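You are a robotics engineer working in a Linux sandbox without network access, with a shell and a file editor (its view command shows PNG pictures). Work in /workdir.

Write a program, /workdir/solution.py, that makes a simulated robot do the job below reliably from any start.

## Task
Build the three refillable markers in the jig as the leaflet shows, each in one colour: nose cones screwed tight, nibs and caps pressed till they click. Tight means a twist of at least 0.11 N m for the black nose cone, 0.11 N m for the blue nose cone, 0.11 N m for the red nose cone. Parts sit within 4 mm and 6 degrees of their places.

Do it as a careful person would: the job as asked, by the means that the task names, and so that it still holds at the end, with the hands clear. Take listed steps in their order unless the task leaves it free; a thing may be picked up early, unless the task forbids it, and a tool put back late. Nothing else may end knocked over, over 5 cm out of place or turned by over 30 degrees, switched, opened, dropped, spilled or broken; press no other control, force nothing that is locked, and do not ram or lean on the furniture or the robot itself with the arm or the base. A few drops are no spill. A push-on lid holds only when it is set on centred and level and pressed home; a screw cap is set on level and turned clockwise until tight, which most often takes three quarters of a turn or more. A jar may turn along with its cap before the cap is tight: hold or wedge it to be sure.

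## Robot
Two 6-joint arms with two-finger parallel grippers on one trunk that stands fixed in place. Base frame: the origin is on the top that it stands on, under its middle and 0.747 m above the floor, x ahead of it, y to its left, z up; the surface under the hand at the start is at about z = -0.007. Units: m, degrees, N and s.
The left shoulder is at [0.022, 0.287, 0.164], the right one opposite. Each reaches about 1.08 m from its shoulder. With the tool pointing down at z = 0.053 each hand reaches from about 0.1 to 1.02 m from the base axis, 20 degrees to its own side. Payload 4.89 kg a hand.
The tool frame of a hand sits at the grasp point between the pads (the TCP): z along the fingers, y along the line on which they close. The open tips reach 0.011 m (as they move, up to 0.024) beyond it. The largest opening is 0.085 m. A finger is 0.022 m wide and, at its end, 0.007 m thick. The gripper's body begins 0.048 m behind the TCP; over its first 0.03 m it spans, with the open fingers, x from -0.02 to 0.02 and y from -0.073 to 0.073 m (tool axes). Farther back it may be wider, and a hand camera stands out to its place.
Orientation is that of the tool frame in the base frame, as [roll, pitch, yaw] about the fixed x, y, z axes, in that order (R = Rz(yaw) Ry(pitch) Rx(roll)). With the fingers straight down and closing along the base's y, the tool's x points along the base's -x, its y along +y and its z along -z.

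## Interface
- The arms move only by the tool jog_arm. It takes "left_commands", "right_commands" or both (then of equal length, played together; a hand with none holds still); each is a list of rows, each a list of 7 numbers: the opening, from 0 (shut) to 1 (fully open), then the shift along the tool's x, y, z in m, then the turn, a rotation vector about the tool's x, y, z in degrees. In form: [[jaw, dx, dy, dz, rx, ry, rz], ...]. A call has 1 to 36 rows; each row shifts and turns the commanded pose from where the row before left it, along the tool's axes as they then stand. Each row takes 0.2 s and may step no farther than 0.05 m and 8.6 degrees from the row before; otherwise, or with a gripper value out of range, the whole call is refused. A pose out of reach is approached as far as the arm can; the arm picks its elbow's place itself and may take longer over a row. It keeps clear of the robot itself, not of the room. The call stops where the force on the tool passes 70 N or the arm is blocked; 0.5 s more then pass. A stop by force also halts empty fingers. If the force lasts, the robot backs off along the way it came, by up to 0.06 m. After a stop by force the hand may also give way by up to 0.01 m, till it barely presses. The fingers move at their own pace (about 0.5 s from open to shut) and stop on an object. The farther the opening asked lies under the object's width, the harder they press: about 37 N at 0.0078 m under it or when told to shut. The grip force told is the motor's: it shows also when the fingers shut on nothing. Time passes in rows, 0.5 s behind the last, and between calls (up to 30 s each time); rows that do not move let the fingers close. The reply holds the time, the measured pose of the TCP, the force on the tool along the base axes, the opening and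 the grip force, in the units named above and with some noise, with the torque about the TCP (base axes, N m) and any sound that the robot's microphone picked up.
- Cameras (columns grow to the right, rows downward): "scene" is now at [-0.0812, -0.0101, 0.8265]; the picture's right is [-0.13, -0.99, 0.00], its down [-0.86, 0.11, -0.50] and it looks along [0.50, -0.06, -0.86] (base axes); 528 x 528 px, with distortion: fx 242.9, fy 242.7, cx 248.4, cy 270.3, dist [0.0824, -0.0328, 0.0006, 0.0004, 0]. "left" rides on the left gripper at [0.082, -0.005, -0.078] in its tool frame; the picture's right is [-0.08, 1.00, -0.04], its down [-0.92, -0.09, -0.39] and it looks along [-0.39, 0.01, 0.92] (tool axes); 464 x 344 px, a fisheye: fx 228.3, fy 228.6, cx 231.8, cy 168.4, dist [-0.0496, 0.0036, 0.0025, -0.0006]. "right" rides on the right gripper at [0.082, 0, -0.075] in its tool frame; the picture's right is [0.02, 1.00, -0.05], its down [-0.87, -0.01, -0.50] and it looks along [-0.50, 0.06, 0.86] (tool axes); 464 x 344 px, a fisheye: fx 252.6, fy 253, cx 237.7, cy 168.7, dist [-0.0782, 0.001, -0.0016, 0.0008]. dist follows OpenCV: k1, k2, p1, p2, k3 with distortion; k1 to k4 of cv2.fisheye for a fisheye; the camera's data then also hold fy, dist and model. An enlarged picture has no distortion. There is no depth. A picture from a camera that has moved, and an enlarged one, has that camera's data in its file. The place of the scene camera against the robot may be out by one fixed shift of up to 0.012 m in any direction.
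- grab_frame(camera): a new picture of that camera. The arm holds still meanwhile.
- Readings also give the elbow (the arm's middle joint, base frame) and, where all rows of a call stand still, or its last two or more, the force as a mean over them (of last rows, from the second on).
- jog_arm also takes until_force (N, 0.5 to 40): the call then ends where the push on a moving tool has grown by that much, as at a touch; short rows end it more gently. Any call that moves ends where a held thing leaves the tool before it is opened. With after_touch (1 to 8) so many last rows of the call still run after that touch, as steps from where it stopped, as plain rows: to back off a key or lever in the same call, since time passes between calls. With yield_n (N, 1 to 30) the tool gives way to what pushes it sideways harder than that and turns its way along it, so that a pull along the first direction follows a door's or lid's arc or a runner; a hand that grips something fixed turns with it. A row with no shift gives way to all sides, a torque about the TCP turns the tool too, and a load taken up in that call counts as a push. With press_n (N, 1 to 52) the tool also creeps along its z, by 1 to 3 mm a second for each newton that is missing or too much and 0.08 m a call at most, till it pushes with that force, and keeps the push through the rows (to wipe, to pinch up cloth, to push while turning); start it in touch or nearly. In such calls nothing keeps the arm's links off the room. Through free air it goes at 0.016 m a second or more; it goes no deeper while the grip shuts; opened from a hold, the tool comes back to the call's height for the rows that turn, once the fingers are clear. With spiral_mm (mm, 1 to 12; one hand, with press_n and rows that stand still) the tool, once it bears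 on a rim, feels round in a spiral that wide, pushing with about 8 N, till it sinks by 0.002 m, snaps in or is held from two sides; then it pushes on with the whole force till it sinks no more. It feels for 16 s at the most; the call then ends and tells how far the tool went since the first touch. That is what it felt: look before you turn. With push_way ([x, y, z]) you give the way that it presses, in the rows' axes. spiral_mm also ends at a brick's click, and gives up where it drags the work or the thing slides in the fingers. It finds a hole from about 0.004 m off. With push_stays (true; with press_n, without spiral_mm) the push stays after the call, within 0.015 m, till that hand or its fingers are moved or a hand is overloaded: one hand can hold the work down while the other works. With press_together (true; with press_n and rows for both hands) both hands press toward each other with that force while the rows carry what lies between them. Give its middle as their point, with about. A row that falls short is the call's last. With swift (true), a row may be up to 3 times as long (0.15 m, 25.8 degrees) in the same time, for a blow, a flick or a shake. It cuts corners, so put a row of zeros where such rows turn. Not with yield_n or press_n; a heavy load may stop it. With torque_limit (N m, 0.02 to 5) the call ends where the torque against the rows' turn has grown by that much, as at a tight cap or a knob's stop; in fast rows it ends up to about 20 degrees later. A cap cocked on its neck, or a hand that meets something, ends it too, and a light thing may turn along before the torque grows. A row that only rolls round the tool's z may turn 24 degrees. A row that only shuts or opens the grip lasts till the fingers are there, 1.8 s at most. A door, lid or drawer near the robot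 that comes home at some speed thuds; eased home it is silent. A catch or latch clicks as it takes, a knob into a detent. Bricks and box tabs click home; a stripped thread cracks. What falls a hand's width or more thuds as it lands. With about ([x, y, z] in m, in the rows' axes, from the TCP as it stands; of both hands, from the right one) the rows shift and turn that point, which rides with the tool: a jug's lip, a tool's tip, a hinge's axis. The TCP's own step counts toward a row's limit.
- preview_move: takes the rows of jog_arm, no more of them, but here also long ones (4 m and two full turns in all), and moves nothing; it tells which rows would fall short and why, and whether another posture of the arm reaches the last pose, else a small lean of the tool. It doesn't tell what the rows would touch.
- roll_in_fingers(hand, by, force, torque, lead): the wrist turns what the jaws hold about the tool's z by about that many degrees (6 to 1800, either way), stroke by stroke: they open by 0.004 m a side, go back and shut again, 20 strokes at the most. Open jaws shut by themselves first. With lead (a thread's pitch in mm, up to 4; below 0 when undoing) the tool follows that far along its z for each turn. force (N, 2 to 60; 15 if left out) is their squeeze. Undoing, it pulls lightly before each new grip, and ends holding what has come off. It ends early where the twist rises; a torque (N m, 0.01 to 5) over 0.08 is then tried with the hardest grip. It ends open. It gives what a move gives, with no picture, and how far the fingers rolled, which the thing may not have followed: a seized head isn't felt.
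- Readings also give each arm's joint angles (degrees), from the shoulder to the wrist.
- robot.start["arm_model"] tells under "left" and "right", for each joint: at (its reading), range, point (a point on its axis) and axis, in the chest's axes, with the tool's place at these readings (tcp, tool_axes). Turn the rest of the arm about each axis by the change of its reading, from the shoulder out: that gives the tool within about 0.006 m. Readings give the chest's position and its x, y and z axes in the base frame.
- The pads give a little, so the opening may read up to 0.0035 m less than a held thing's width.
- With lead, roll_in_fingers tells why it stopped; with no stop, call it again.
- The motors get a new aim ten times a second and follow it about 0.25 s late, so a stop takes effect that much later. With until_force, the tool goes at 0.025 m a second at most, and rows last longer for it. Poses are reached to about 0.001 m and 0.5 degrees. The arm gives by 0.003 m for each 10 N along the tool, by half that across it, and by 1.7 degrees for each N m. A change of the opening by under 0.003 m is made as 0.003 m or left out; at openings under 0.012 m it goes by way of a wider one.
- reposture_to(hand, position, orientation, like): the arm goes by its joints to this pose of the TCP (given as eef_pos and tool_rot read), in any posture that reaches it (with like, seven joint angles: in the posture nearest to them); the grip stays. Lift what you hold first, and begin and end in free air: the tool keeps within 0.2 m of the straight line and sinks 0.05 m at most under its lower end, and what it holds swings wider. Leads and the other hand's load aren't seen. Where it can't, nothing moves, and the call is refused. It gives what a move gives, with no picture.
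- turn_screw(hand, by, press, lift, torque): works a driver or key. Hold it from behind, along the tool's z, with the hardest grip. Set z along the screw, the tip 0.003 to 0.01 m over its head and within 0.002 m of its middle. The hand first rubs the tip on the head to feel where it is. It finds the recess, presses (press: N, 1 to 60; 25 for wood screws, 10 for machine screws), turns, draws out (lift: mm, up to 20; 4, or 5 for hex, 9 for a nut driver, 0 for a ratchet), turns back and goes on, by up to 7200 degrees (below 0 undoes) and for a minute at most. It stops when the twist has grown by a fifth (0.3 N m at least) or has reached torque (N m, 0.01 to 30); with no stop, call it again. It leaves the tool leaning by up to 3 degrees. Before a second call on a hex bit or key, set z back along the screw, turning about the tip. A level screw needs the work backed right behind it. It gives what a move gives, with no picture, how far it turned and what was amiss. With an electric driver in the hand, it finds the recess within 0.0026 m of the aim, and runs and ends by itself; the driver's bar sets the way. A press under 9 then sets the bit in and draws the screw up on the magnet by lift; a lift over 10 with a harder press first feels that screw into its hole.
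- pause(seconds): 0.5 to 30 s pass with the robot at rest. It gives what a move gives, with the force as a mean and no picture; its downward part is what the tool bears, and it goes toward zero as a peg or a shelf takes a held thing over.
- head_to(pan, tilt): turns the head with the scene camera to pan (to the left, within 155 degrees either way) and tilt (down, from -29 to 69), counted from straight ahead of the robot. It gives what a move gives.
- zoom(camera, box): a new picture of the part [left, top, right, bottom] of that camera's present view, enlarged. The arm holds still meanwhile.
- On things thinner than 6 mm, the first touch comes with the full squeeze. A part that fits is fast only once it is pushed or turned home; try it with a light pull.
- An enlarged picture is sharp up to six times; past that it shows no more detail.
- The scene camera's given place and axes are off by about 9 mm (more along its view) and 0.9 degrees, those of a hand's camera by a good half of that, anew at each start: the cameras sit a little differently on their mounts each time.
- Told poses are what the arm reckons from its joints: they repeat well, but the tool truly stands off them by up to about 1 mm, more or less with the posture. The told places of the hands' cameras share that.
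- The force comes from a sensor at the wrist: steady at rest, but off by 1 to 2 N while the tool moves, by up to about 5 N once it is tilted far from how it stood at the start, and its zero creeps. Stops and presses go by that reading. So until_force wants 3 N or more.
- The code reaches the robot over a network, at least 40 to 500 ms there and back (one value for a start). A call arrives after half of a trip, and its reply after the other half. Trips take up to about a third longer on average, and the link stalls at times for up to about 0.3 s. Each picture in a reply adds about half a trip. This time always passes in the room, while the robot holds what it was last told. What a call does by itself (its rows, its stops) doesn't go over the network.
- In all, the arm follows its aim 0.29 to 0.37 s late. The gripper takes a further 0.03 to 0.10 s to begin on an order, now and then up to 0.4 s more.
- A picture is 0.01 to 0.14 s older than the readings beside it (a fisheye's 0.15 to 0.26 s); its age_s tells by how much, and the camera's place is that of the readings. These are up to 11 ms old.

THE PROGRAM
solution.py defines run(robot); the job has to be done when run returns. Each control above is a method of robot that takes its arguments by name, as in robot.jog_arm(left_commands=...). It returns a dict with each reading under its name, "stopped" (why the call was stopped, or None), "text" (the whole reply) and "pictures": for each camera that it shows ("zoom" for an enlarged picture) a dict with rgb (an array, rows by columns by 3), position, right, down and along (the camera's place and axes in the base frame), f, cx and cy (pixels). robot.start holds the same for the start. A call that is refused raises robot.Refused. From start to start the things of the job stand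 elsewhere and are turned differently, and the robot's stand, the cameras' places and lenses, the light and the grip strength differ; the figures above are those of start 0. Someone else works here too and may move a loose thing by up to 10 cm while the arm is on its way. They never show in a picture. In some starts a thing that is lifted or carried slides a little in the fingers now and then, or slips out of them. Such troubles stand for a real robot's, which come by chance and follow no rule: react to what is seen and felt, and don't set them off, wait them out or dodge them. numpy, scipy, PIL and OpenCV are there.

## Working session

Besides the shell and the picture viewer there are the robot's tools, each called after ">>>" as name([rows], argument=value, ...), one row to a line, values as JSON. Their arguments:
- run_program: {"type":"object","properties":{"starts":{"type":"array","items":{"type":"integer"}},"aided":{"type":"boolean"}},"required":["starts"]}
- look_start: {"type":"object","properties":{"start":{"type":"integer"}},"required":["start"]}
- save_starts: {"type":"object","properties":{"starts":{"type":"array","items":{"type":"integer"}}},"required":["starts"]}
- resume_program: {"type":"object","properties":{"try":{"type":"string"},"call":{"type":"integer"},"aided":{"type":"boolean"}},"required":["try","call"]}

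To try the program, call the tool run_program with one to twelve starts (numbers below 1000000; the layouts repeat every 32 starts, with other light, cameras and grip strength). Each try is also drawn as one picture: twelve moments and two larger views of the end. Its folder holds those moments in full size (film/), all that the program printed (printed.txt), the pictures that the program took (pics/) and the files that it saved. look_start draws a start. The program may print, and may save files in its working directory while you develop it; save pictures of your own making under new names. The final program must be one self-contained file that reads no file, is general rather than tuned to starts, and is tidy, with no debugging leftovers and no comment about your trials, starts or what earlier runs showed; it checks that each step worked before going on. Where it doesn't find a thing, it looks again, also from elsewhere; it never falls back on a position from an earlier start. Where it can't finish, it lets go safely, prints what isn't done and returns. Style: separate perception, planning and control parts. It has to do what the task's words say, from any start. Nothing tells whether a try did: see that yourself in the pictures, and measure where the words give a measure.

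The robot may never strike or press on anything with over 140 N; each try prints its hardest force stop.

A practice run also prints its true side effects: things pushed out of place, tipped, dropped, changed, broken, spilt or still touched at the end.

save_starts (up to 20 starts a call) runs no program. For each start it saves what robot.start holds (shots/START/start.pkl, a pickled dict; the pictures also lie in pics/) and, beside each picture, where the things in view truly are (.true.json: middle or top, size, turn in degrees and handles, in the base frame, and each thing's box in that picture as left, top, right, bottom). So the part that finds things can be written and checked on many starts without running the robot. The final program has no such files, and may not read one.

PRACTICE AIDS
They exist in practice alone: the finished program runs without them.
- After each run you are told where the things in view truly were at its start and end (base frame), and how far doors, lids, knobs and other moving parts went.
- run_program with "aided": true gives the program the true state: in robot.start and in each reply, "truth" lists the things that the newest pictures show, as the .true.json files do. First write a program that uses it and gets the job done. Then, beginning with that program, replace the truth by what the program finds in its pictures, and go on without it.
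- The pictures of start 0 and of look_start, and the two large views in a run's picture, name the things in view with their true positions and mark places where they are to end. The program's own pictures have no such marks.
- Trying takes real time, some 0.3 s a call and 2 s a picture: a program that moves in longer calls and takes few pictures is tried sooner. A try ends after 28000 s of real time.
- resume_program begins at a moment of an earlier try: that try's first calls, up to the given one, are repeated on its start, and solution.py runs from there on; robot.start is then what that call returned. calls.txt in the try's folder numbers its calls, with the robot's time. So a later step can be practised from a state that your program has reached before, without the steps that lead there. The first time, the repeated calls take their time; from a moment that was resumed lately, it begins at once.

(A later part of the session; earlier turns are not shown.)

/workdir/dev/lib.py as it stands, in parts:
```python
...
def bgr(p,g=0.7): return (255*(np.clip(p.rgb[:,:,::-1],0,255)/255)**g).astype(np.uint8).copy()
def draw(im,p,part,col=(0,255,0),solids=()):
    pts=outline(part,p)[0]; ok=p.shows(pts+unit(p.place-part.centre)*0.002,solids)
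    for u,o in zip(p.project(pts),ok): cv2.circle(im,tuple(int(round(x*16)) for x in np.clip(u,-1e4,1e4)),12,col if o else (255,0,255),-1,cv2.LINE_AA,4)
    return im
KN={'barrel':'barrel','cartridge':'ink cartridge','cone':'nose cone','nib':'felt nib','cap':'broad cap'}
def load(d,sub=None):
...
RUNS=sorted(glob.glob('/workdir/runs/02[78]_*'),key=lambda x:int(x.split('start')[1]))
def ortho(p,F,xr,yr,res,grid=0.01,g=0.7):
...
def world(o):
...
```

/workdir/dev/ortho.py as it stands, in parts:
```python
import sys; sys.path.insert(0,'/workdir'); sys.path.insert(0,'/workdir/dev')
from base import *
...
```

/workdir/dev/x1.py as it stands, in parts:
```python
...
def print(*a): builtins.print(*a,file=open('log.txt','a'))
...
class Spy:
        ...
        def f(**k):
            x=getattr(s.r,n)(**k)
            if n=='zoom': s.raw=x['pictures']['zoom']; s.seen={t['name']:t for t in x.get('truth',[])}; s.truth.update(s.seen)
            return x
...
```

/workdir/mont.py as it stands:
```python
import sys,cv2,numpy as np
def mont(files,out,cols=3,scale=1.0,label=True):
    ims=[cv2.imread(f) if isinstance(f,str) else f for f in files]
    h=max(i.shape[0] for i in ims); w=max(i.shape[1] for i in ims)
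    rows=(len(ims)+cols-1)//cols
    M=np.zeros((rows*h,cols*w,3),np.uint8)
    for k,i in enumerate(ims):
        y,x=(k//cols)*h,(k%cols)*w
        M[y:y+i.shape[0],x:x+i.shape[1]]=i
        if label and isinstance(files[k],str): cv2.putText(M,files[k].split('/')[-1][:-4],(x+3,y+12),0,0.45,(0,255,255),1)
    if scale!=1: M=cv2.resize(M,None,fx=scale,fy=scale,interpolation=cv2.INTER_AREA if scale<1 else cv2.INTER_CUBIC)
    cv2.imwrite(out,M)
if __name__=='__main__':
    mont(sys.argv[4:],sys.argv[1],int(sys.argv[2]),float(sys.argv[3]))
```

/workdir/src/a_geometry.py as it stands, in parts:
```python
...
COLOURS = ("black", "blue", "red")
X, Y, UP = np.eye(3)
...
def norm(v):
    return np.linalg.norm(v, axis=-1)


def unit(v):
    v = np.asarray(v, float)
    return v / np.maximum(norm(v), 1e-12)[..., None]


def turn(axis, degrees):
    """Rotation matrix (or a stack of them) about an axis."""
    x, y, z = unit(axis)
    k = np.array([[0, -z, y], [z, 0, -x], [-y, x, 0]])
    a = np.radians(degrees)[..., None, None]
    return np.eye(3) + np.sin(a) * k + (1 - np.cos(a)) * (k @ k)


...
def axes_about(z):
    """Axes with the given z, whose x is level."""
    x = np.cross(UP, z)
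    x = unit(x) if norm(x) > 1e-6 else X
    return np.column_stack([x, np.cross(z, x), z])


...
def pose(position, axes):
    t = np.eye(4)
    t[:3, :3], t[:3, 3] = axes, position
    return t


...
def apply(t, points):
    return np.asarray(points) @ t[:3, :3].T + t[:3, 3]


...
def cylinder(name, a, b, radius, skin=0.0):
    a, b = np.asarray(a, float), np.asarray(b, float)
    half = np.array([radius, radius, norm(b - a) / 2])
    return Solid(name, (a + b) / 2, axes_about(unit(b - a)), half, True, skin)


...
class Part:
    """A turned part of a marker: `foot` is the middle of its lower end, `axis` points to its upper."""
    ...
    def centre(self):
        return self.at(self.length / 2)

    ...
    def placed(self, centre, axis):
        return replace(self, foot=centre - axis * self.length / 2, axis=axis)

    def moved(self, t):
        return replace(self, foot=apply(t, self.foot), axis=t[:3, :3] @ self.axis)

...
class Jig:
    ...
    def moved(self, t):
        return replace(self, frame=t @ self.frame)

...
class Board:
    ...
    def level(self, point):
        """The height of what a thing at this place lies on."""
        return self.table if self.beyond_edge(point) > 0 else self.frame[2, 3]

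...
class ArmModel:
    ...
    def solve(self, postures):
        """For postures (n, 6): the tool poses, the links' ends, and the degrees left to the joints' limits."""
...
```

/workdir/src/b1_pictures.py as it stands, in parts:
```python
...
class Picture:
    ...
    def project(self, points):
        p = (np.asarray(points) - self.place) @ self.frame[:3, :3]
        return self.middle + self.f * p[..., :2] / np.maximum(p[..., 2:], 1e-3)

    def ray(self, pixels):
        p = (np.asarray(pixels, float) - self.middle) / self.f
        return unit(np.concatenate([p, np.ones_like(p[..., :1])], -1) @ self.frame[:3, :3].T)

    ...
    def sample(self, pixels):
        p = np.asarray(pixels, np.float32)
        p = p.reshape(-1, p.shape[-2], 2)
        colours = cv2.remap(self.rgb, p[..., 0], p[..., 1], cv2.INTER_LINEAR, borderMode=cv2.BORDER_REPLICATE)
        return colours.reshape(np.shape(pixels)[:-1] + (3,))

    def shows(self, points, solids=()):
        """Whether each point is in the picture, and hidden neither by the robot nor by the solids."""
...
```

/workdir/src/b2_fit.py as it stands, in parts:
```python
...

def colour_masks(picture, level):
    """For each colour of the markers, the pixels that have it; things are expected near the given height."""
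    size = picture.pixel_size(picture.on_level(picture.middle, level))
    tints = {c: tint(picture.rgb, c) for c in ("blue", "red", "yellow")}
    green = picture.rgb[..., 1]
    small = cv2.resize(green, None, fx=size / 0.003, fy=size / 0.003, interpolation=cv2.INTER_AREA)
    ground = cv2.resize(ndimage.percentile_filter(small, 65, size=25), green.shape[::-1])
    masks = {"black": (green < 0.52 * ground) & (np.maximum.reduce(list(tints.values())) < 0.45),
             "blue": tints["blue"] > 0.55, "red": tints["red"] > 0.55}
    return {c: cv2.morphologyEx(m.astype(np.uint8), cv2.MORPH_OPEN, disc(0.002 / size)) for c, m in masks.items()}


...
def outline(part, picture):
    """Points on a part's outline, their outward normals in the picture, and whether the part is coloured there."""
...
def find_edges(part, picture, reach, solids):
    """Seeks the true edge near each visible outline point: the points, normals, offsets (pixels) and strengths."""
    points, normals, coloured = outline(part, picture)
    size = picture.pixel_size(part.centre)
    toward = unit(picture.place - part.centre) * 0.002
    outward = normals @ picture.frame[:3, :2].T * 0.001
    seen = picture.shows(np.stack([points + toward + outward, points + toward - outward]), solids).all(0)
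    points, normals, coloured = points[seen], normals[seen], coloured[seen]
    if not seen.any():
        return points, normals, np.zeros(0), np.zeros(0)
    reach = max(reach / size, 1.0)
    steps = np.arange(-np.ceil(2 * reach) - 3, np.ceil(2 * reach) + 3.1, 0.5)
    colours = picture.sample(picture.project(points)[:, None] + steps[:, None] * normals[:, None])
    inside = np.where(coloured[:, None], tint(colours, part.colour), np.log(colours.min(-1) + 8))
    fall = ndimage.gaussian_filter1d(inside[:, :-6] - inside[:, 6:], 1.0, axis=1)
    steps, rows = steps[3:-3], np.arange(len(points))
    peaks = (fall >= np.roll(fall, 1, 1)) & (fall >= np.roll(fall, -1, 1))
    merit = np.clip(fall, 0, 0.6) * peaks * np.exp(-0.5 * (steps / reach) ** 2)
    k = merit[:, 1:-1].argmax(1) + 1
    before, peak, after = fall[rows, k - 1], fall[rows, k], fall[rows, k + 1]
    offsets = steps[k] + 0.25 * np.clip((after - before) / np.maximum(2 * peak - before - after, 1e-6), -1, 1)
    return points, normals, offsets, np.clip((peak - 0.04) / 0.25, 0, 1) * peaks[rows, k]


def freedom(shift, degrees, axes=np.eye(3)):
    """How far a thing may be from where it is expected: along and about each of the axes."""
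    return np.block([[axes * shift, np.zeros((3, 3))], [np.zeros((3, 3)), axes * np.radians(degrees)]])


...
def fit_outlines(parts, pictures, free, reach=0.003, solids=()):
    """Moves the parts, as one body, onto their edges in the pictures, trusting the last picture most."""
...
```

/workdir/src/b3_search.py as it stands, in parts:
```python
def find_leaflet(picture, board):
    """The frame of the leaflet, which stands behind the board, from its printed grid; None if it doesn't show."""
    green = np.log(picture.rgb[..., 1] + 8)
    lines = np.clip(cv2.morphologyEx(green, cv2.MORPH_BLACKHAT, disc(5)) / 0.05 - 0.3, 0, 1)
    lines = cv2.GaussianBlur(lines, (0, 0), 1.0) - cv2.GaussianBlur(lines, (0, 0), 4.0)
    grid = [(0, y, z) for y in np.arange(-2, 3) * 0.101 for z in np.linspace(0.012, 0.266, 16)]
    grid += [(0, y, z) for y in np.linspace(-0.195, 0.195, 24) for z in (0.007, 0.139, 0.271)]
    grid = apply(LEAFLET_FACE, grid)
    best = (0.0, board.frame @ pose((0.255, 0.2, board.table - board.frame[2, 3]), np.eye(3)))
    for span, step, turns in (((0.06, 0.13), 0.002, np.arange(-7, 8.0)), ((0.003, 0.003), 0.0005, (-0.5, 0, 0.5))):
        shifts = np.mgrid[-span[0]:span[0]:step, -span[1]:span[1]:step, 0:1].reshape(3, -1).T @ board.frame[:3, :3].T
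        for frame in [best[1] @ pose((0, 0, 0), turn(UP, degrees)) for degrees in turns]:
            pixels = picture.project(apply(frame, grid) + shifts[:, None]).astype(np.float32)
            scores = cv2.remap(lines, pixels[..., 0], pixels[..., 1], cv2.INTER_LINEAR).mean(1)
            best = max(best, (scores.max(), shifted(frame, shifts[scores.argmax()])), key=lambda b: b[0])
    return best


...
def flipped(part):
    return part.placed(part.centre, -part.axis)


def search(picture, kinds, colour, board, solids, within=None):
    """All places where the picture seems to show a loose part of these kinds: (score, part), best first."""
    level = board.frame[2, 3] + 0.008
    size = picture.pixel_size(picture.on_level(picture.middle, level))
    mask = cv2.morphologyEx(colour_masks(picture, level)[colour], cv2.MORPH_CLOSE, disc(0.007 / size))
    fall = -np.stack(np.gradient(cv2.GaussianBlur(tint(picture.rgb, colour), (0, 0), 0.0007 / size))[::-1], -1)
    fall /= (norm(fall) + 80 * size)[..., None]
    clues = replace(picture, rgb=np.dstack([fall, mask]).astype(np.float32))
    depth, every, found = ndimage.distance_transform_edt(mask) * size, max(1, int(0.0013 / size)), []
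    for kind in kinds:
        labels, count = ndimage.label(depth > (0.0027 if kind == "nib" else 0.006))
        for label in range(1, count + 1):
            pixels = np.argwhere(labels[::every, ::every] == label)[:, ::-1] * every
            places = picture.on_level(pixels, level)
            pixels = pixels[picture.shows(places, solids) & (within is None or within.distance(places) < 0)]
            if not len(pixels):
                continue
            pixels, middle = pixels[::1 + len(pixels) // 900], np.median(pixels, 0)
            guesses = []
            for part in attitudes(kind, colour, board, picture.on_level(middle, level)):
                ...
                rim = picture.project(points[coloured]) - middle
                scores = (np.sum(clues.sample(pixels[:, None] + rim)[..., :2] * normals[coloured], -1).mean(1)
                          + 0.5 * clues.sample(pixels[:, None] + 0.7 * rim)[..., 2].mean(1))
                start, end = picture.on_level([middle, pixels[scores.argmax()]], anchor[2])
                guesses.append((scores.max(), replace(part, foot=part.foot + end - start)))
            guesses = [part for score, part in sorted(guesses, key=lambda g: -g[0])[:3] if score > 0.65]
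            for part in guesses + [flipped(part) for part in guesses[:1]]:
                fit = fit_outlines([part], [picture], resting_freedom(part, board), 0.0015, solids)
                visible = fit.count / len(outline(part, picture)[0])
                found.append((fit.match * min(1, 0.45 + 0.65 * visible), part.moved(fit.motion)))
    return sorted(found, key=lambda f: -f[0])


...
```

View /workdir/v/a.png

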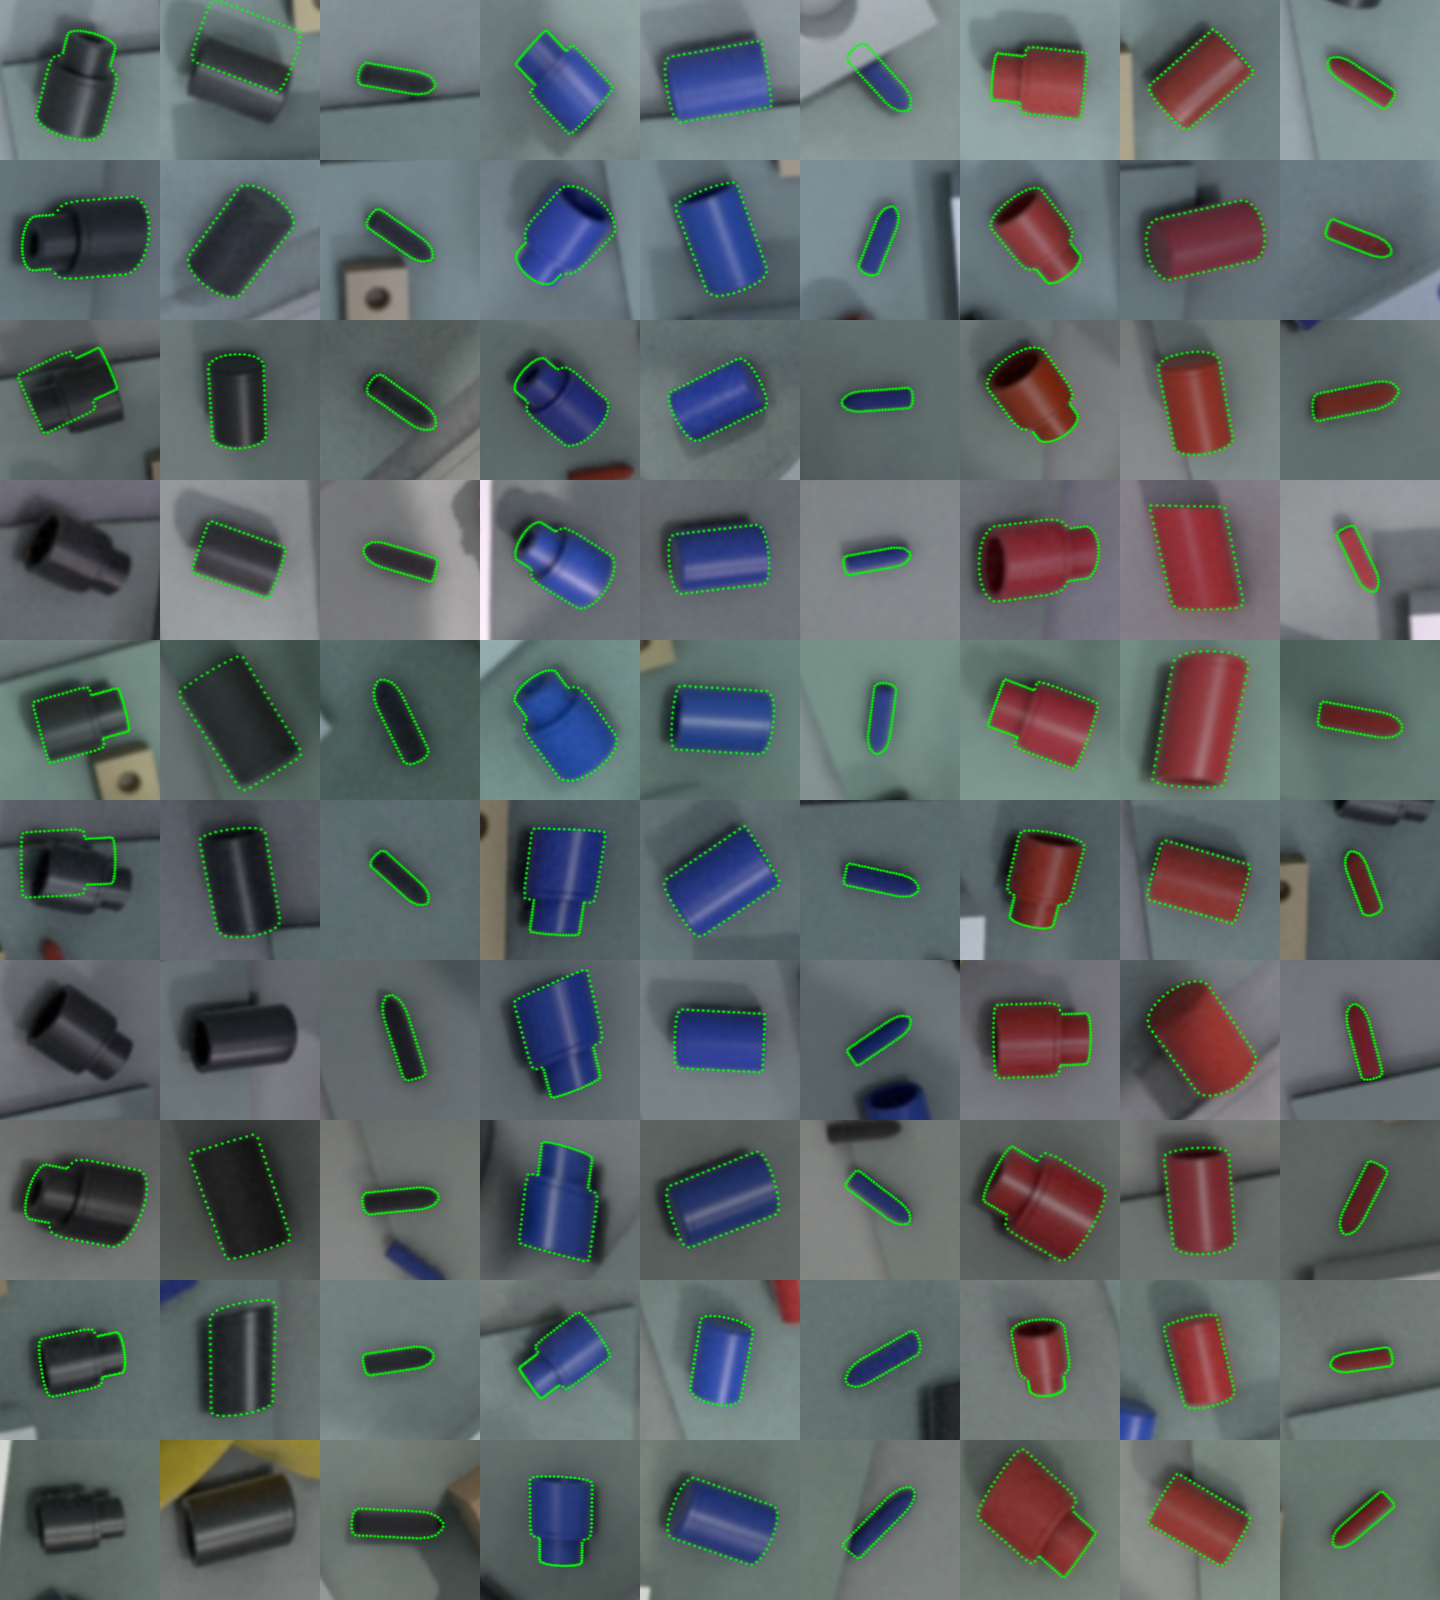

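```bash
cd /workdir && python3 - <<'E'
s=open('src/b3_search.py').read()
s=s.replace('''    depth, every, found = ndimage.distance_transform_edt(mask) * size, max(1, int(0.0013 / size)), []
    for kind in kinds:
        labels, count = ndimage.label(depth > (0.0027 if kind == "nib" else 0.006))
''','''    every, found = max(1, int(0.0013 / size)), []
    for kind in kinds:
        window, share = {"nib": (0.006, 0.85), "cartridge": (0.01, 0.7)}.get(kind, (0.022, 0.5))
        labels, count = ndimage.label(ndimage.uniform_filter(mask.astype(float), int(window / size) | 1) > share)
''')
s=s.replace('''                visible = fit.count / len(outline(part, picture)[0])
                found.append((fit.match * min(1, 0.45 + 0.65 * visible), part.moved(fit.motion)))
''','''                part = part.moved(fit.motion)
                points, _, coloured = outline(part, picture)
                rim = picture.project(points[coloured])
                filled = clues.sample(np.linspace(rim.mean(0), rim, 7)[2:-1])[..., 2].mean()
                found.append((fit.match * min(1, 0.45 + 0.65 * fit.count / len(points), 0.3 + filled), part))
''')
s=s.replace('''    grid = [(0, y, z) for y in np.arange(-2, 3)''','''    pixels = np.moveaxis(np.mgrid[:len(green), :len(green.T)][::-1], 0, -1)[::4, ::4]
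    clear = picture.shows(picture.place + picture.ray(pixels) * norm(board.frame[:3, 3] - picture.place))
    clear = cv2.resize(clear.astype(np.float32), green.shape[::-1])
    clues = replace(picture, rgb=np.dstack([lines * clear, clear, clear]))
    grid = [(0, y, z) for y in np.arange(-2, 3)''')
s=s.replace('''            pixels = picture.project(apply(frame, grid) + shifts[:, None]).astype(np.float32)
            scores = cv2.remap(lines, pixels[..., 0], pixels[..., 1], cv2.INTER_LINEAR).mean(1)
''','''            found, seen, _ = clues.sample(picture.project(apply(frame, grid) + shifts[:, None])).mean(1).T
            scores = found / np.maximum(seen, 0.6)
''')
open('src/b3_search.py','w').write(s)
s=open('src/b2_fit.py').read()
s=s.replace("def colour_masks(","@lru_cache(maxsize=12)\ndef colour_masks(")
s=s.replace("np.clip((peak - 0.04) / 0.25, 0, 1)","np.clip((peak - 0.05) / 0.33, 0, 1)")
open('src/b2_fit.py','w').write(s)
E
python3 /tmp/t.py
```

```text
_start1 leaflet 0.33 [0. 0.] 0.9 other pic 0.00 9 2.3
 1.4(78/54) 0.8(78/62) 1.2(91/81) 0.8(85/65) 1.3(91/64) 0.6(98/57) 0.7(94/59) 0.4(93/60) 0.3(98/69) 13.9s
_start2 leaflet 0.34 [ 1. -0.] 0.8 other pic 0.01 10 2.2
 0.7(67/66) 1.0(92/65) 1.3(92/86) 1.7(91/64) 1.0(94/60) 0.5(98/62) 1.1(95/67) 11.0(0/57) 0.6(96/59) 14.2s
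_start4 leaflet 0.36 [1. 3.] -0.0 other pic 0.02 10 2.1
 2.0(84/69) 1.4(85/66) 2.2(99/82) 2.0(90/62) 0.8(94/60) 2.2(99/57) 4.1(96/59) 2.4(98/71) 2.1(99/63) 13.8s
_start5 leaflet 0.29 [ 0. -0.] -0.3 other pic 0.02 10 2.1
 2.5(82/70) 1.0(79/53) 0.3(97/80) 0.9(80/61) 1.3(83/57) 1.4(97/74) 2.3(90/63) 1.3(95/54) 0.3(97/78) 13.7s
_start6 leaflet 0.31 [-1. -0.] 0.2 other pic 0.01 8 2.5
 0.9(59/66) 1.8(89/45) 0.7(91/76) 1.3(91/52) 0.7(93/59) 0.4(97/68) 0.6(86/63) 0.8(83/73) 0.5(97/68) 15.4s
start11 leaflet 0.32 [0. 1.] -0.7 other pic 0.09 6 2.4
 1.8(79/62) 1.4(93/54) 0.7(97/81) 0.9(87/71) 1.0(93/58) 0.8(98/72) 0.5(95/59) 1.0(92/58) 1.2(98/60) 13.6s
start13 leaflet 0.31 [-1.  0.] 1.0 other pic 0.01 10 2.1
 1.4(94/66) 0.5(80/53) 1.5(98/72) 1.3(95/66) 0.7(93/56) 1.0(99/65) 0.4(92/59) 8.0(0/53) 2.2(96/54) 12.2s
start19 leaflet 0.35 [1. 1.] 0.2 other pic 0.01 8 2.1
 0.9(75/66) 1.2(88/70) 0.6(96/80) 0.8(75/62) 1.1(77/66) 0.5(98/68) 0.6(87/62) 2.5(88/57) 0.4(98/73) 11.5s
start22 leaflet 0.31 [-1. -1.] 0.3 other pic 0.01 8 2.2
 1.0(86/73) 3.3(83/61) 0.7(98/83) 1.3(80/75) 0.9(88/56) 0.7(99/75) 1.6(93/61) 1.1(94/61) 0.8(98/82) 15.1s
start27 leaflet 0.31 [-1.  0.] -0.1 other pic 0.01 6 2.4
 0.7(78/53) 1.2(72/60) 1.7(93/69) 0.7(94/67) 0.7(90/57) 0.8(92/66) 0.5(93/68) 0.9(98/54) 1.0(98/70) 14.6s
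```

```bash
cd /workdir && cat >> src/b3_search.py <<'E'


def crossing(eyes, points):
    """The point nearest to the rays from the eyes through the points."""
    across = [1.001 * np.eye(3) - np.outer(u, u) for u in unit(np.array(points) - eyes)]
    return np.linalg.solve(sum(across), sum(m @ p for m, p in zip(across, points)))


def hollowness(part, picture, end):
    """How unlike the middle of an end's face is to its rim, and how squarely the picture shows that face."""
    middle, outward = (part.top, part.axis) if end == "top" else (part.foot, -part.axis)
    around = turn(part.axis, np.arange(0, 360, 10)) @ axes_about(part.axis)[:, 0] * part.radius
    light = np.log(picture.sample(picture.project(middle + np.multiply.outer([0.3, 0.5, 0.68, 0.86], around))).max(-1) + 4)
    return light, outward @ unit(picture.place - middle)
E
cat > /tmp/t2.py <<'E'
import sys; sys.path.insert(0,'/workdir/dev')
from lib import *
ims=[]; out={}
for d in RUNS:
    o=world(load(d)); B=o['board']; S=o['solids']; t=time.time(); line=d[-7:]
    for c in COLOURS:
        for k in ('cone','cap','nib'):
            n=c+' '+KN[k]; tc=np.array(o['truth'][n]['centre']); P=[l['p'] for l in o['log'] if l['tag']==n]
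            W=cylinder('w',tc-UP,tc+UP,0.03); F=[(p,search(p,(k,),c,B,S,W)) for p in P]; F=[(p,f[0]) for p,f in F if f]
            if not F: line+=' NONE'; continue
            ctr=crossing([p.place for p,f in F],[f[1].centre for p,f in F]); R=[]
            q=max(F,key=lambda f:f[1][0])[1][1]
            for q in (q,flipped(q)):
                q=q.placed(ctr,q.axis); ft=fit_outlines([q],P,freedom(0.003,8),0.002,S); R.append((ft.match,q.moved(ft.motion)))
            R.sort(key=lambda r:-r[0]); q=R[0][1]; out[d,c,k]=(q.foot,q.axis)
            line+=' | %.1f z%.1f t%d %d/%d'%(norm(q.centre-tc)*1000,(q.centre[2]-q.radius-B.level(q.centre))*1000,round(90-q.lean),R[0][0]*100,R[1][0]*100)
            if k=='cap':
                for p in P:
                    e='top' if q.axis@(p.place-q.centre)>0 else 'foot'; m=q.top if e=='top' else q.foot
                    im=ortho(p,pose(m,axes_about(q.axis)*[1,-1,-1]),(-0.016,0.016),(-0.016,0.016),0.0002,0,0.45); L,f=hollowness(q,p,e)
                    cv2.putText(im,'%s %.2f'%(e,f),(2,12),0,0.45,(0,255,255)); cv2.putText(im,' '.join('%d'%(100*x) for x in (L[3].mean()-L[:3].mean(),np.abs(L[3]-L[2]).mean(),L.std())),(2,156),0,0.45,(0,255,255)); ims.append((c,im))
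    print(line,'%.1fs'%(time.time()-t))
mont([i for c,i in sorted(ims,key=lambda x:x[0])],'v/a.png',10,1); pickle.dump(out,open('/tmp/close.pkl','wb'))
E
python3 /tmp/t2.py
```

```text
_start1 | 0.9 z0.1 t-1 81/40 | 0.5 z0.5 t0 60/57 | 1.0 z-0.3 t-1 48/33 | 1.0 z0.2 t0 80/35 | 0.8 z0.5 t0 85/80 | 0.6 z-0.1 t1 87/61 | 0.8 z0.1 t0 90/38 | 0.2 z0.5 t0 85/78 | 0.4 z0.0 t0 96/72 4.5s
_start2 | 0.3 z0.5 t1 79/34 | 0.7 z0.4 t4 62/59 | 0.6 z-0.1 t0 64/43 | 0.4 z-0.5 t0 81/36 | 0.2 z0.8 t1 65/64 | 0.5 z0.2 t0 91/67 | 0.5 z0.3 t-1 84/37 | 0.5 z0.4 t2 88/85 | 0.6 z-0.0 t0 96/69 4.6s
_start4 | 1.4 z-0.0 t0 85/42 | 1.1 z0.3 t1 82/81 | 2.0 z-0.3 t1 61/46 | 1.1 z-0.3 t0 90/38 | 1.0 z0.7 t0 88/84 | 1.4 z-0.1 t1 90/64 | 1.4 z-0.2 t0 86/34 | 1.2 z0.6 t0 96/92 | 1.2 z-0.3 t0 98/72 4.7s
_start5 | 2.1 z0.9 t0 79/37 | 1.0 z0.2 t0 76/74 | 1.5 z-1.2 t-1 64/57 | 1.4 z0.5 t-1 81/36 | 1.4 z0.4 t0 80/77 | 0.9 z-0.1 t0 89/64 | 1.0 z0.3 t0 89/34 | 1.3 z0.5 t0 83/78 | 0.2 z0.1 t0 94/70 5.1s
_start6 | 2.4 z-1.8 t-2 57/31 | 0.5 z0.6 t0 78/75 | 13.3 z-10.3 t7 68/52 | 0.8 z0.3 t0 79/34 | 0.7 z0.9 t0 73/67 | 0.7 z-0.2 t0 93/68 | 0.7 z0.0 t1 90/41 | 0.6 z0.2 t0 94/86 | 0.4 z0.2 t0 97/72 5.8s
start11 | 0.7 z0.4 t-1 90/45 | 0.6 z0.5 t0 80/73 | 0.7 z-0.4 t1 71/58 | 0.9 z0.6 t0 86/42 | 0.4 z-0.0 t0 87/80 | 0.5 z-0.1 t1 89/66 | 0.4 z0.0 t0 85/39 | 1.0 z0.6 t0 93/89 | 0.7 z-0.0 t0 96/73 5.9s
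start13 | 1.2 z0.5 t0 83/43 | 1.2 z-0.1 t2 87/86 | 0.2 z0.1 t0 82/57 | 1.0 z0.5 t0 82/31 | 0.4 z0.4 t0 88/81 | 0.6 z-0.2 t0 82/59 | 0.6 z-0.1 t0 93/42 | 0.9 z8.4 t2 94/91 | 0.7 z-0.2 t0 86/68 5.6s
start19 | 0.4 z0.5 t0 83/45 | 4.7 z-3.4 t-11 37/28 | 0.5 z0.2 t0 67/44 | 0.4 z0.3 t-1 79/36 | 0.3 z0.6 t0 84/80 | 0.8 z-0.3 t0 85/60 | 0.4 z0.3 t0 87/37 | 0.7 z-0.3 t2 93/90 | 0.5 z-0.3 t0 94/66 5.4s
start22 | 1.0 z0.7 t-1 73/39 | 0.3 z0.4 t0 72/68 | 1.2 z-0.6 t1 57/49 | 1.2 z0.8 t0 91/38 | 0.4 z0.6 t0 87/82 | 0.7 z0.7 t0 83/59 | 0.4 z0.6 t0 90/35 | 0.4 z0.5 t1 89/84 | 0.7 z0.3 t0 96/68 6.0s
start27 | 1.6 z-1.7 t-5 53/34 | 0.9 z0.2 t0 81/78 | 3.2 z-3.2 t3 45/29 | 0.5 z-0.1 t-1 78/38 | 0.8 z0.0 t0 87/80 | 1.0 z-0.4 t0 80/56 | 0.5 z-0.0 t0 93/36 | 1.1 z0.4 t2 85/81 | 0.4 z-0.5 t0 97/72 6.1s
```

View /workdir/v/a.png

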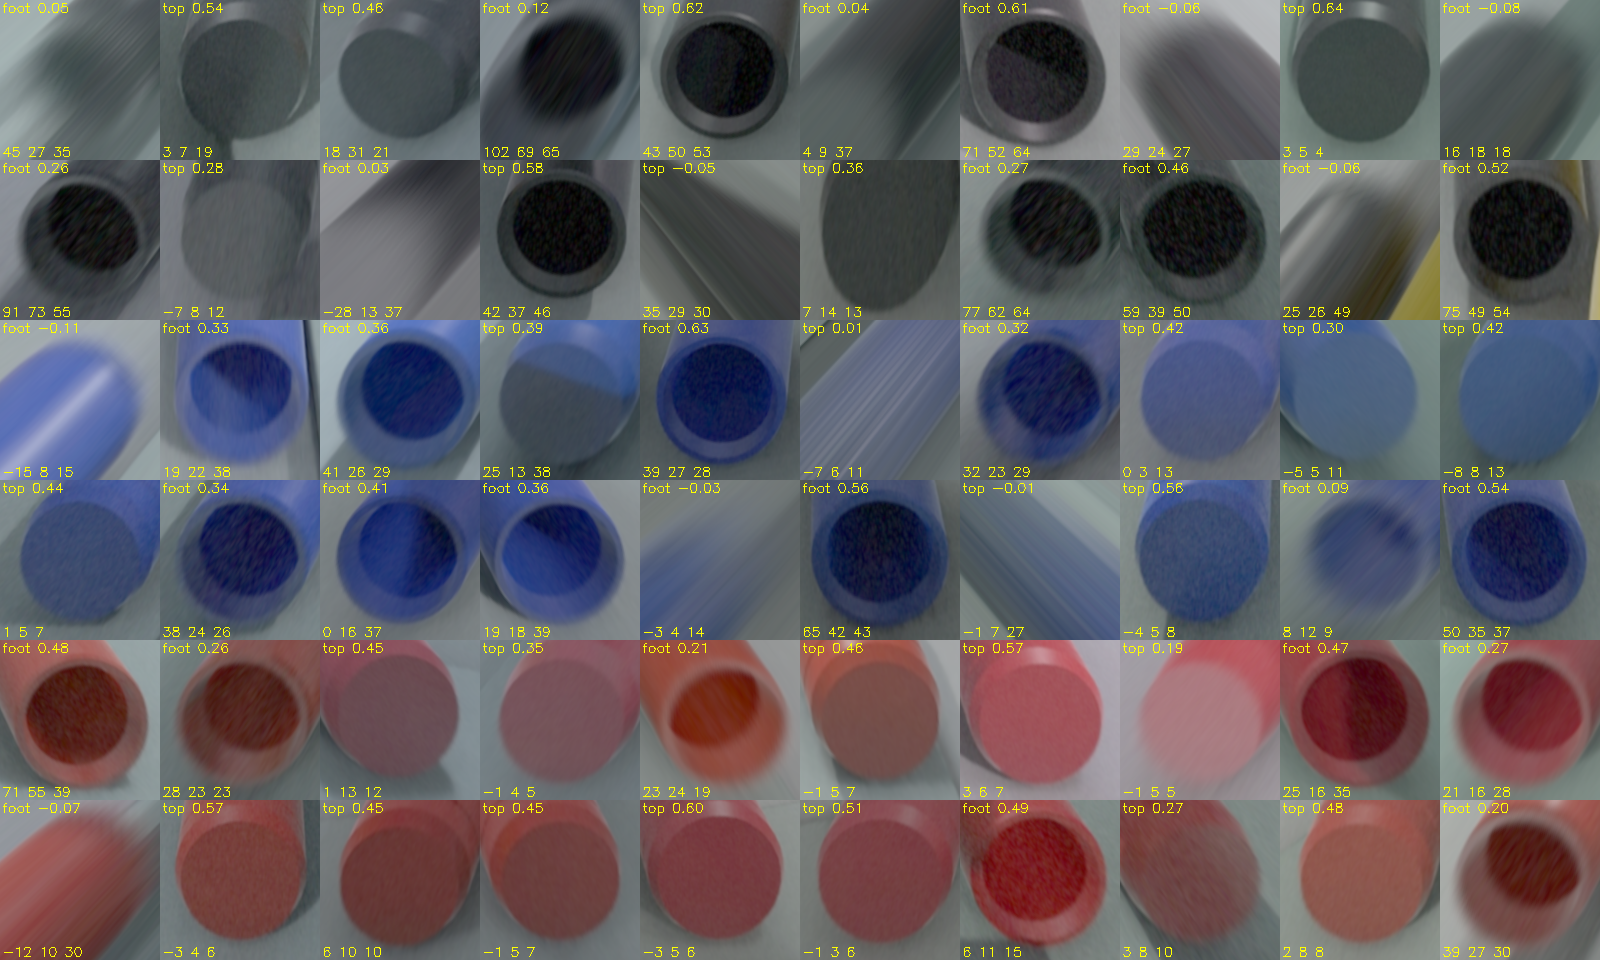

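```bash
cd /workdir && cat > /tmp/t3.py <<'E'
import sys; sys.path.insert(0,'/workdir/dev')
from lib import *
ims=[]; out=pickle.load(open('/tmp/close.pkl','rb'))
for i,k in ((4,'nib'),(4,'cone'),(7,'cap'),(9,'cone'),(9,'nib'),(0,'nib')):
    d=RUNS[i]; o=world(load(d)); q=Part(k,'black',o['jig'].scale,*out[d,'black',k])
    for l in o['log']:
        if l['tag']=='black '+KN[k]: ims.append(draw(bgr(l['p'],0.6),l['p'],q,solids=o['solids'])[70:400,70:400])
mont(ims,'v/a.png',6,0.9)
E
python3 /tmp/t3.py
```

```text
(no output)
```

View /workdir/v/a.png

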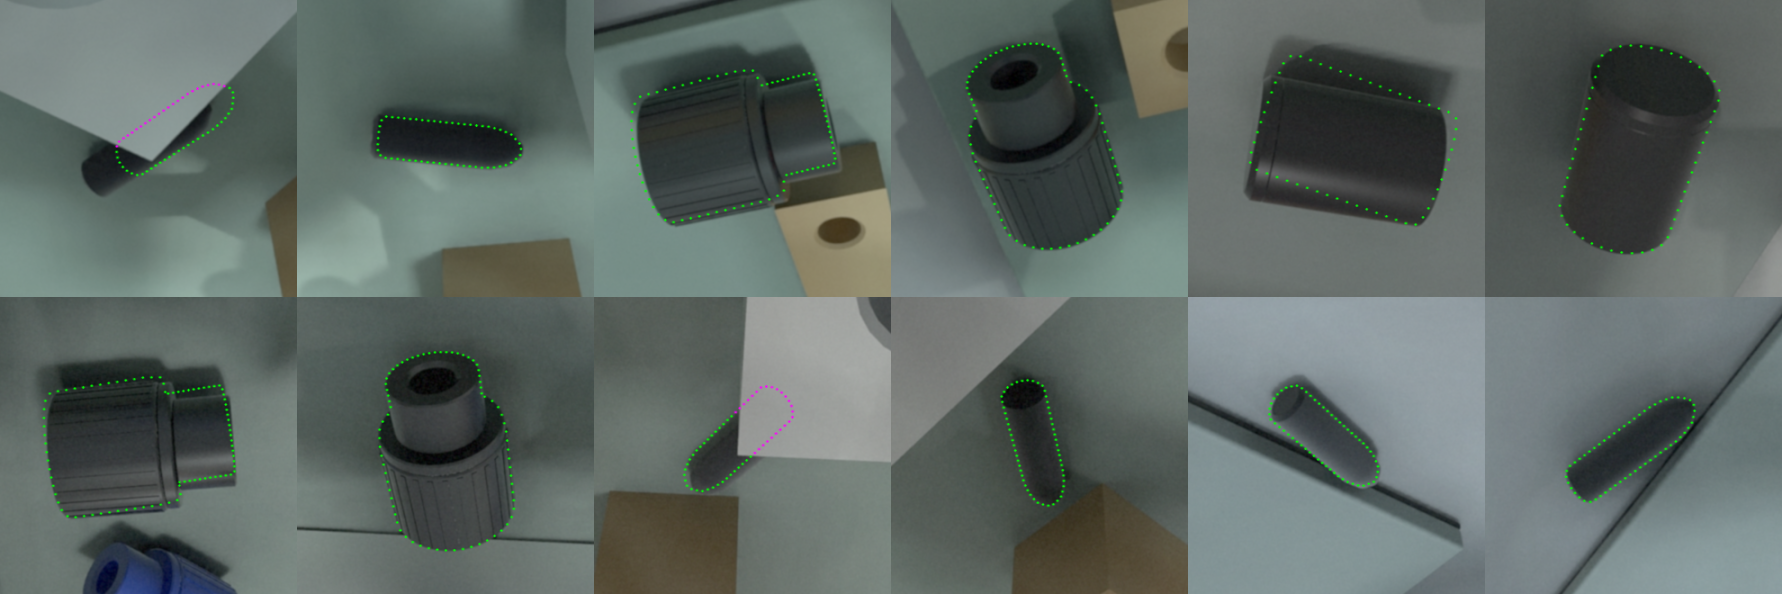

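```bash
cd /workdir && for r in 016 019 020 023 024; do echo "== $r"; awk '/^def run/{f=1} f' runs/${r}_start0/solution.py | cut -c1-260 | grep -v "^$" | tail -n 14; done 2>/dev/null | head -80; echo; cut -c1-235 runs/020_start0/printed.txt | head -24
```

```text
== 016
def run(robot):
    b=Rb(robot); H=np.array([0.371,-0.1125,0]); h='right'; N=('red nose cone','red barrel')
    b.zat('left',H+UP*0.11,0.04)
    b.by(h,UP*0.011); brief(b,h,'unload',*N); b.grip(h,0.04)
    q=b.arm[h].posture(pose(H+UP*0.1465,tool_axes(0)))[0]; q[5]=160; G=b.arm[h].solve(q)[0][0]
    b.go(h,G); b.grip(h,0); brief(b,h,'grip',*N)
    b.still(h,6,press_n=30,push_stays=True); brief(b,h,'press',*N)
    for i in range(32):
        b.jog(h,[[0,0,0,0,0,0,2.5]]*4+[[0]*7]*2,press_n=30,push_stays=True); brief(b,h,i,*N)
        if abs(b.last[h+'_ft_torque'][2])>0.6 or b.last['stopped']: break
    b.zat('left',H+UP*0.11,0.04); b.tr(*N)
== 019
    def space(hh):
        s=sp(hh); s.solids=[x for x in s.solids]
        for x in s.solids:
            if x.name in('hand','finger','camera'): x.skin-=0.015
        return s
    b.space=space
    print(b.space('left').gap_at([G,shifted(G,-direction(-175)*0.04)]))
    b.go('left',shifted(G,-R[:,2]*0.035),0.045); b.by('left',R[:,2]*0.035,step=0.005,until_force=5); brief(b,'left','at',*N)
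    b.grip('left',0); brief(b,'left','hold',*N); b.by(h,-UP*0.08,still=2); b.grip(h,0); brief(b,h,'grip',*N)
    b.zat('left',H+UP*0.09,0.06); b.zat('scene',H+UP*0.11,0.2);  b.zat('right',H+UP*0.11,0.05)
    for i in range(28):
        b.jog(h,[[0,0,0,0,0,0,1.5]]*2+[[0]*7]*2); brief(b,h,i,*N)
        if abs(b.last[h+'_ft_torque'][2])>0.9 or b.last['stopped']: break
    b.zat('right',H+UP*0.11,0.04); b.tr(*N)
== 020
        s=sp(hh); s.solids=[x for x in s.solids]
        for x in s.solids:
            if x.name in('hand','finger','camera'): x.skin-=0.015
        return s
    b.space=space
    print(b.space('left').gap_at([G,shifted(G,-direction(-175)*0.04)]))
    b.go('left',shifted(G,-R[:,2]*0.035),0.045); b.by('left',R[:,2]*0.035,step=0.005,until_force=5); brief(b,'left','at',*N)
    b.grip('left',0); brief(b,'left','hold',*N); b.by(h,-UP*0.08,still=2); b.grip(h,0); brief(b,h,'grip',*N)
    b.zat('left',H+UP*0.09,0.06);  b.zat('right',H+UP*0.11,0.05)
    for st in range(4):
        for i in range(10):
            b.jog(h,[[0,0,0,0,0,0,1.5]]*2+[[0]*7]*2); brief(b,h,i,*N)
            if abs(b.last[h+'_ft_torque'][2])>0.3 or b.last['stopped']: return
        b.grip(h,0.03); b.jog(h,[[0.03/0.085,0,0,0,0,0,-10]]*3); b.grip(h,0)
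== 023
    b.by(h,UP*0.04)
    p=lying('nib','red',[0.5672,-0.3393,-0.002],75)
    G=grasp_pose(p,80,0.026,0.0018,True,0.0095)
    b.go(h,shifted(G,UP*0.05),0.022); b.zat(h,p.centre,0.04); b.by(h,-UP*0.05,step=0.005,until_force=4); b.show(h,'down'); print(G[:3,3])
    assert norm(b.T(h)[:3,3]-G[:3,3])<0.002
    b.grip(h,0); b.show(h,'grip'); b.by(h,UP*0.05); b.show(h,'up')
    held=p.moved(np.linalg.inv(G)); P=place_pose(held,H+UP*0.137,140)
    b.go(h,shifted(P,UP*0.03)); b.by(h,-UP*0.03,still=2); b.show(h,'hover'); print(held.moved(b.T(h)).centre)
    b.zat(h,H+UP*0.14,0.03); b.zat('left',H+UP*0.14,0.03); b.tr(*N)
    b.by(h,-UP*0.02,step=0.001,until_force=4); brief(b,h,'touch',*N);  print(held.moved(b.T(h)).foot)
    b.zat(h,H+UP*0.14,0.03); b.zat('left',H+UP*0.14,0.03); b.tr(*N)
    for i in range(5):
        b.by(h,-UP*0.001,step=0.0005,still=2); brief(b,h,'push',*N)
    b.by(h,UP*0.003,still=1); b.grip(h,0.025); b.by(h,UP*0.04); b.zat('left',H+UP*0.14,0.03); b.tr(*N)
== 024
    b.go(h,shifted(G,UP*0.05),0.042); b.zat(h,p.centre,0.04); b.by(h,-UP*0.05,step=0.005,until_force=4); b.show(h,'down'); print(G[:3,3])
    assert norm(b.T(h)[:3,3]-G[:3,3])<0.002
    b.grip(h,0); b.show(h,'grip'); b.by(h,UP*0.05); b.show(h,'up')
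    held=p.moved(np.linalg.inv(G)); P=place_pose(held,H+UP*0.157,140)
    b.go(h,shifted(P,UP*0.03)); b.by(h,-UP*0.03,still=2); b.show(h,'hover'); print(held.moved(b.T(h)).centre)
    b.zat(h,H+UP*0.155,0.045); b.zat('left',H+UP*0.15,0.04); b.tr(*N)
    b.by(h,-UP*0.04,step=0.002,until_force=4); brief(b,h,'touch',*N);  print(held.moved(b.T(h)).foot)
    b.zat(h,H+UP*0.14,0.04); b.zat('left',H+UP*0.14,0.04); b.tr(*N)
    b.grip(h,0.042); b.by(h,UP*0.06)
    b.go(h,pose(H+UP*0.2,tool_axes(30)),0.012);  b.by(h,-UP*0.03,step=0.002,until_force=4); brief(b,h,'touch',*N)
    for i in range(12):
        b.by(h,-UP*0.001,step=0.0005,still=2); brief(b,h,'push',*N)
        if 'snap' in b.last['text'] or 'click' in b.last['text']: print({k:v for k,v in b.last.items() if k not in ('text','truth')}); break
    b.by(h,UP*0.04); b.zat('left',H+UP*0.14,0.03); b.tr(*N)

unload t 403.6 [0.3708, -0.113, 0.1449] roll 159.9 F [0.5, 0.5, 2.6] M [0.15, -0.02, -0.01] w 0.0201 36.4 [(160.0, 0, [0.095, 0.134]), (-57.0, 0, [0.009, 0.105])] []
[0.0167 0.0003]
at t 416.8 [0.3572, -0.1142, 0.0733] roll 59.9 F [-0.5, -0.1, 0.5] M [-0.01, 0.0, 0.01] w 0.0452 0.0 [(160.0, 0, [0.095, 0.134]), (-57.0, 0, [0.009, 0.105])] []
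hold t 418.5 [0.3571, -0.114, 0.0733] roll 59.9 F [-0.87, 0.01, 0.58] M [0.01, -0.04, 0.04] w 0.0241 36.9 [(161.0, 1, [0.095, 0.134]), (-56.0, 1, [0.009, 0.105])] []
grip t 423.1 [0.3707, -0.113, 0.1471] roll 136.9 F [1.07, -0.55, 1.34] M [-0.02, -0.07, 0.01] w 0.0201 36.3 [(161.0, 0, [0.095, 0.134]), (-56.0, 0, [0.009, 0.105])] []
0 t 425.9 [0.3706, -0.1132, 0.1471] roll 139.5 F [1.2, -0.13, 0.07] M [-0.03, -0.03, 0.02] w 0.0201 36.6 [(159.0, 0, [0.095, 0.134]), (-56.0, 0, [0.009, 0.105])] []
1 t 427.7 [0.3702, -0.1131, 0.1471] roll 142.8 F [1.73, -0.26, 0.08] M [0.01, -0.13, 0.03] w 0.0201 36.9 [(156.0, 0, [0.095, 0.134]), (-56.0, 0, [0.009, 0.105])] []
2 t 429.5 [0.3708, -0.1132, 0.147] roll 145.5 F [1.11, -0.02, 0.2] M [-0.02, -0.07, 0.03] w 0.0201 36.3 [(153.0, 0, [0.095, 0.134]), (-56.0, 0, [0.009, 0.105])] []
3 t 431.4 [0.3704, -0.1131, 0.1471] roll 148.8 F [2.07, -0.33, 0.07] M [-0.01, -0.13, 0.01] w 0.0201 37.2 [(150.0, 0, [0.095, 0.134]), (-56.0, 0, [0.009, 0.105])] []
4 t 433.2 [0.3706, -0.1131, 0.147] roll 151.8 F [0.82, -0.39, -0.23] M [0.03, -0.09, 0.03] w 0.0201 36.7 [(147.0, 0, [0.095, 0.134]), (-56.0, 0, [0.009, 0.105])] []
5 t 435.0 [0.3707, -0.1131, 0.147] roll 154.6 F [0.93, -0.36, 0.16] M [0.07, 0.04, 0.02] w 0.0201 36.5 [(144.0, 0, [0.095, 0.134]), (-56.0, 0, [0.009, 0.105])] []
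6 t 436.8 [0.3707, -0.1131, 0.147] roll 157.7 F [1.23, -0.4, 0.05] M [0.01, -0.22, 0.02] w 0.0201 37.0 [(141.0, 0, [0.095, 0.134]), (-56.0, 0, [0.009, 0.105])] []
7 t 438.6 [0.3708, -0.1131, 0.1469] roll 160.7 F [0.91, -0.33, 0.0] M [0.06, -0.02, 0.03] w 0.0201 37.4 [(138.0, 0, [0.095, 0.134]), (-56.0, 0, [0.009, 0.105])] []
8 t 440.5 [0.3708, -0.1131, 0.1469] roll 163.7 F [0.98, -0.25, 0.43] M [0.0, -0.1, 0.02] w 0.0201 37.4 [(135.0, 0, [0.095, 0.134]), (-56.0, 0, [0.009, 0.105])] []
9 t 442.3 [0.3707, -0.1131, 0.1469] roll 166.6 F [0.9, -0.43, 0.32] M [0.03, -0.04, 0.05] w 0.0201 36.8 [(132.0, 0, [0.095, 0.134]), (-56.0, 0, [0.009, 0.105])] []
0 t 448.9 [0.3708, -0.1132, 0.1469] roll 139.6 F [0.88, -0.2, 0.33] M [-0.02, -0.11, 0.02] w 0.0201 36.6 [(129.0, 0, [0.095, 0.133]), (-56.0, 0, [0.009, 0.105])] []
1 t 450.8 [0.3707, -0.1132, 0.1469] roll 142.7 F [0.93, -0.18, -0.03] M [0.0, -0.07, 0.03] w 0.0201 36.7 [(126.0, 0, [0.095, 0.133]), (-56.0, 0, [0.009, 0.105])] []
2 t 452.6 [0.3706, -0.1132, 0.1469] roll 145.4 F [0.89, -0.4, 0.16] M [0.05, -0.01, 0.1] w 0.0201 36.7 [(124.0, 0, [0.095, 0.133]), (-56.0, 0, [0.009, 0.105])] []
3 t 454.4 [0.3706, -0.1132, 0.1469] roll 148.4 F [-0.21, -0.48, 0.28] M [0.05, -0.04, 0.12] w 0.0201 36.7 [(121.0, 0, [0.095, 0.133]), (-56.0, 0, [0.009, 0.105])] []
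4 t 456.2 [0.3706, -0.1132, 0.1469] roll 151.4 F [0.02, -0.35, -0.17] M [0.03, 0.0, 0.15] w 0.0201 37.4 [(118.0, 0, [0.095, 0.133]), (-56.0, 0, [0.009, 0.105])] []
5 t 458.0 [0.3706, -0.1132, 0.1469] roll 154.3 F [-0.13, -0.32, -0.23] M [0.05, -0.03, 0.17] w 0.0201 37.2 [(115.0, 0, [0.095, 0.133]), (-56.0, 0, [0.009, 0.105])] []
6 t 459.8 [0.3706, -0.1132, 0.1468] roll 157.2 F [0.12, -0.45, -0.17] M [0.04, -0.01, 0.2] w 0.0201 37.0 [(112.0, 0, [0.095, 0.133]), (-56.0, 0, [0.009, 0.105])] []
7 t 461.7 [0.3706, -0.1132, 0.1468] roll 160.4 F [0.1, -0.31, -0.06] M [0.02, -0.01, 0.21] w 0.0201 36.6 [(109.0, 0, [0.095, 0.133]), (-56.0, 0, [0.009, 0.105])] []
8 t 463.5 [0.3707, -0.113, 0.1468] roll 163.3 F [0.21, -1.24, -0.04] M [0.0, 0.0, 0.19] w 0.0201 36.3 [(107.0, 0, [0.095, 0.133]), (-56.0, 0, [0.009, 0.105])] []
```

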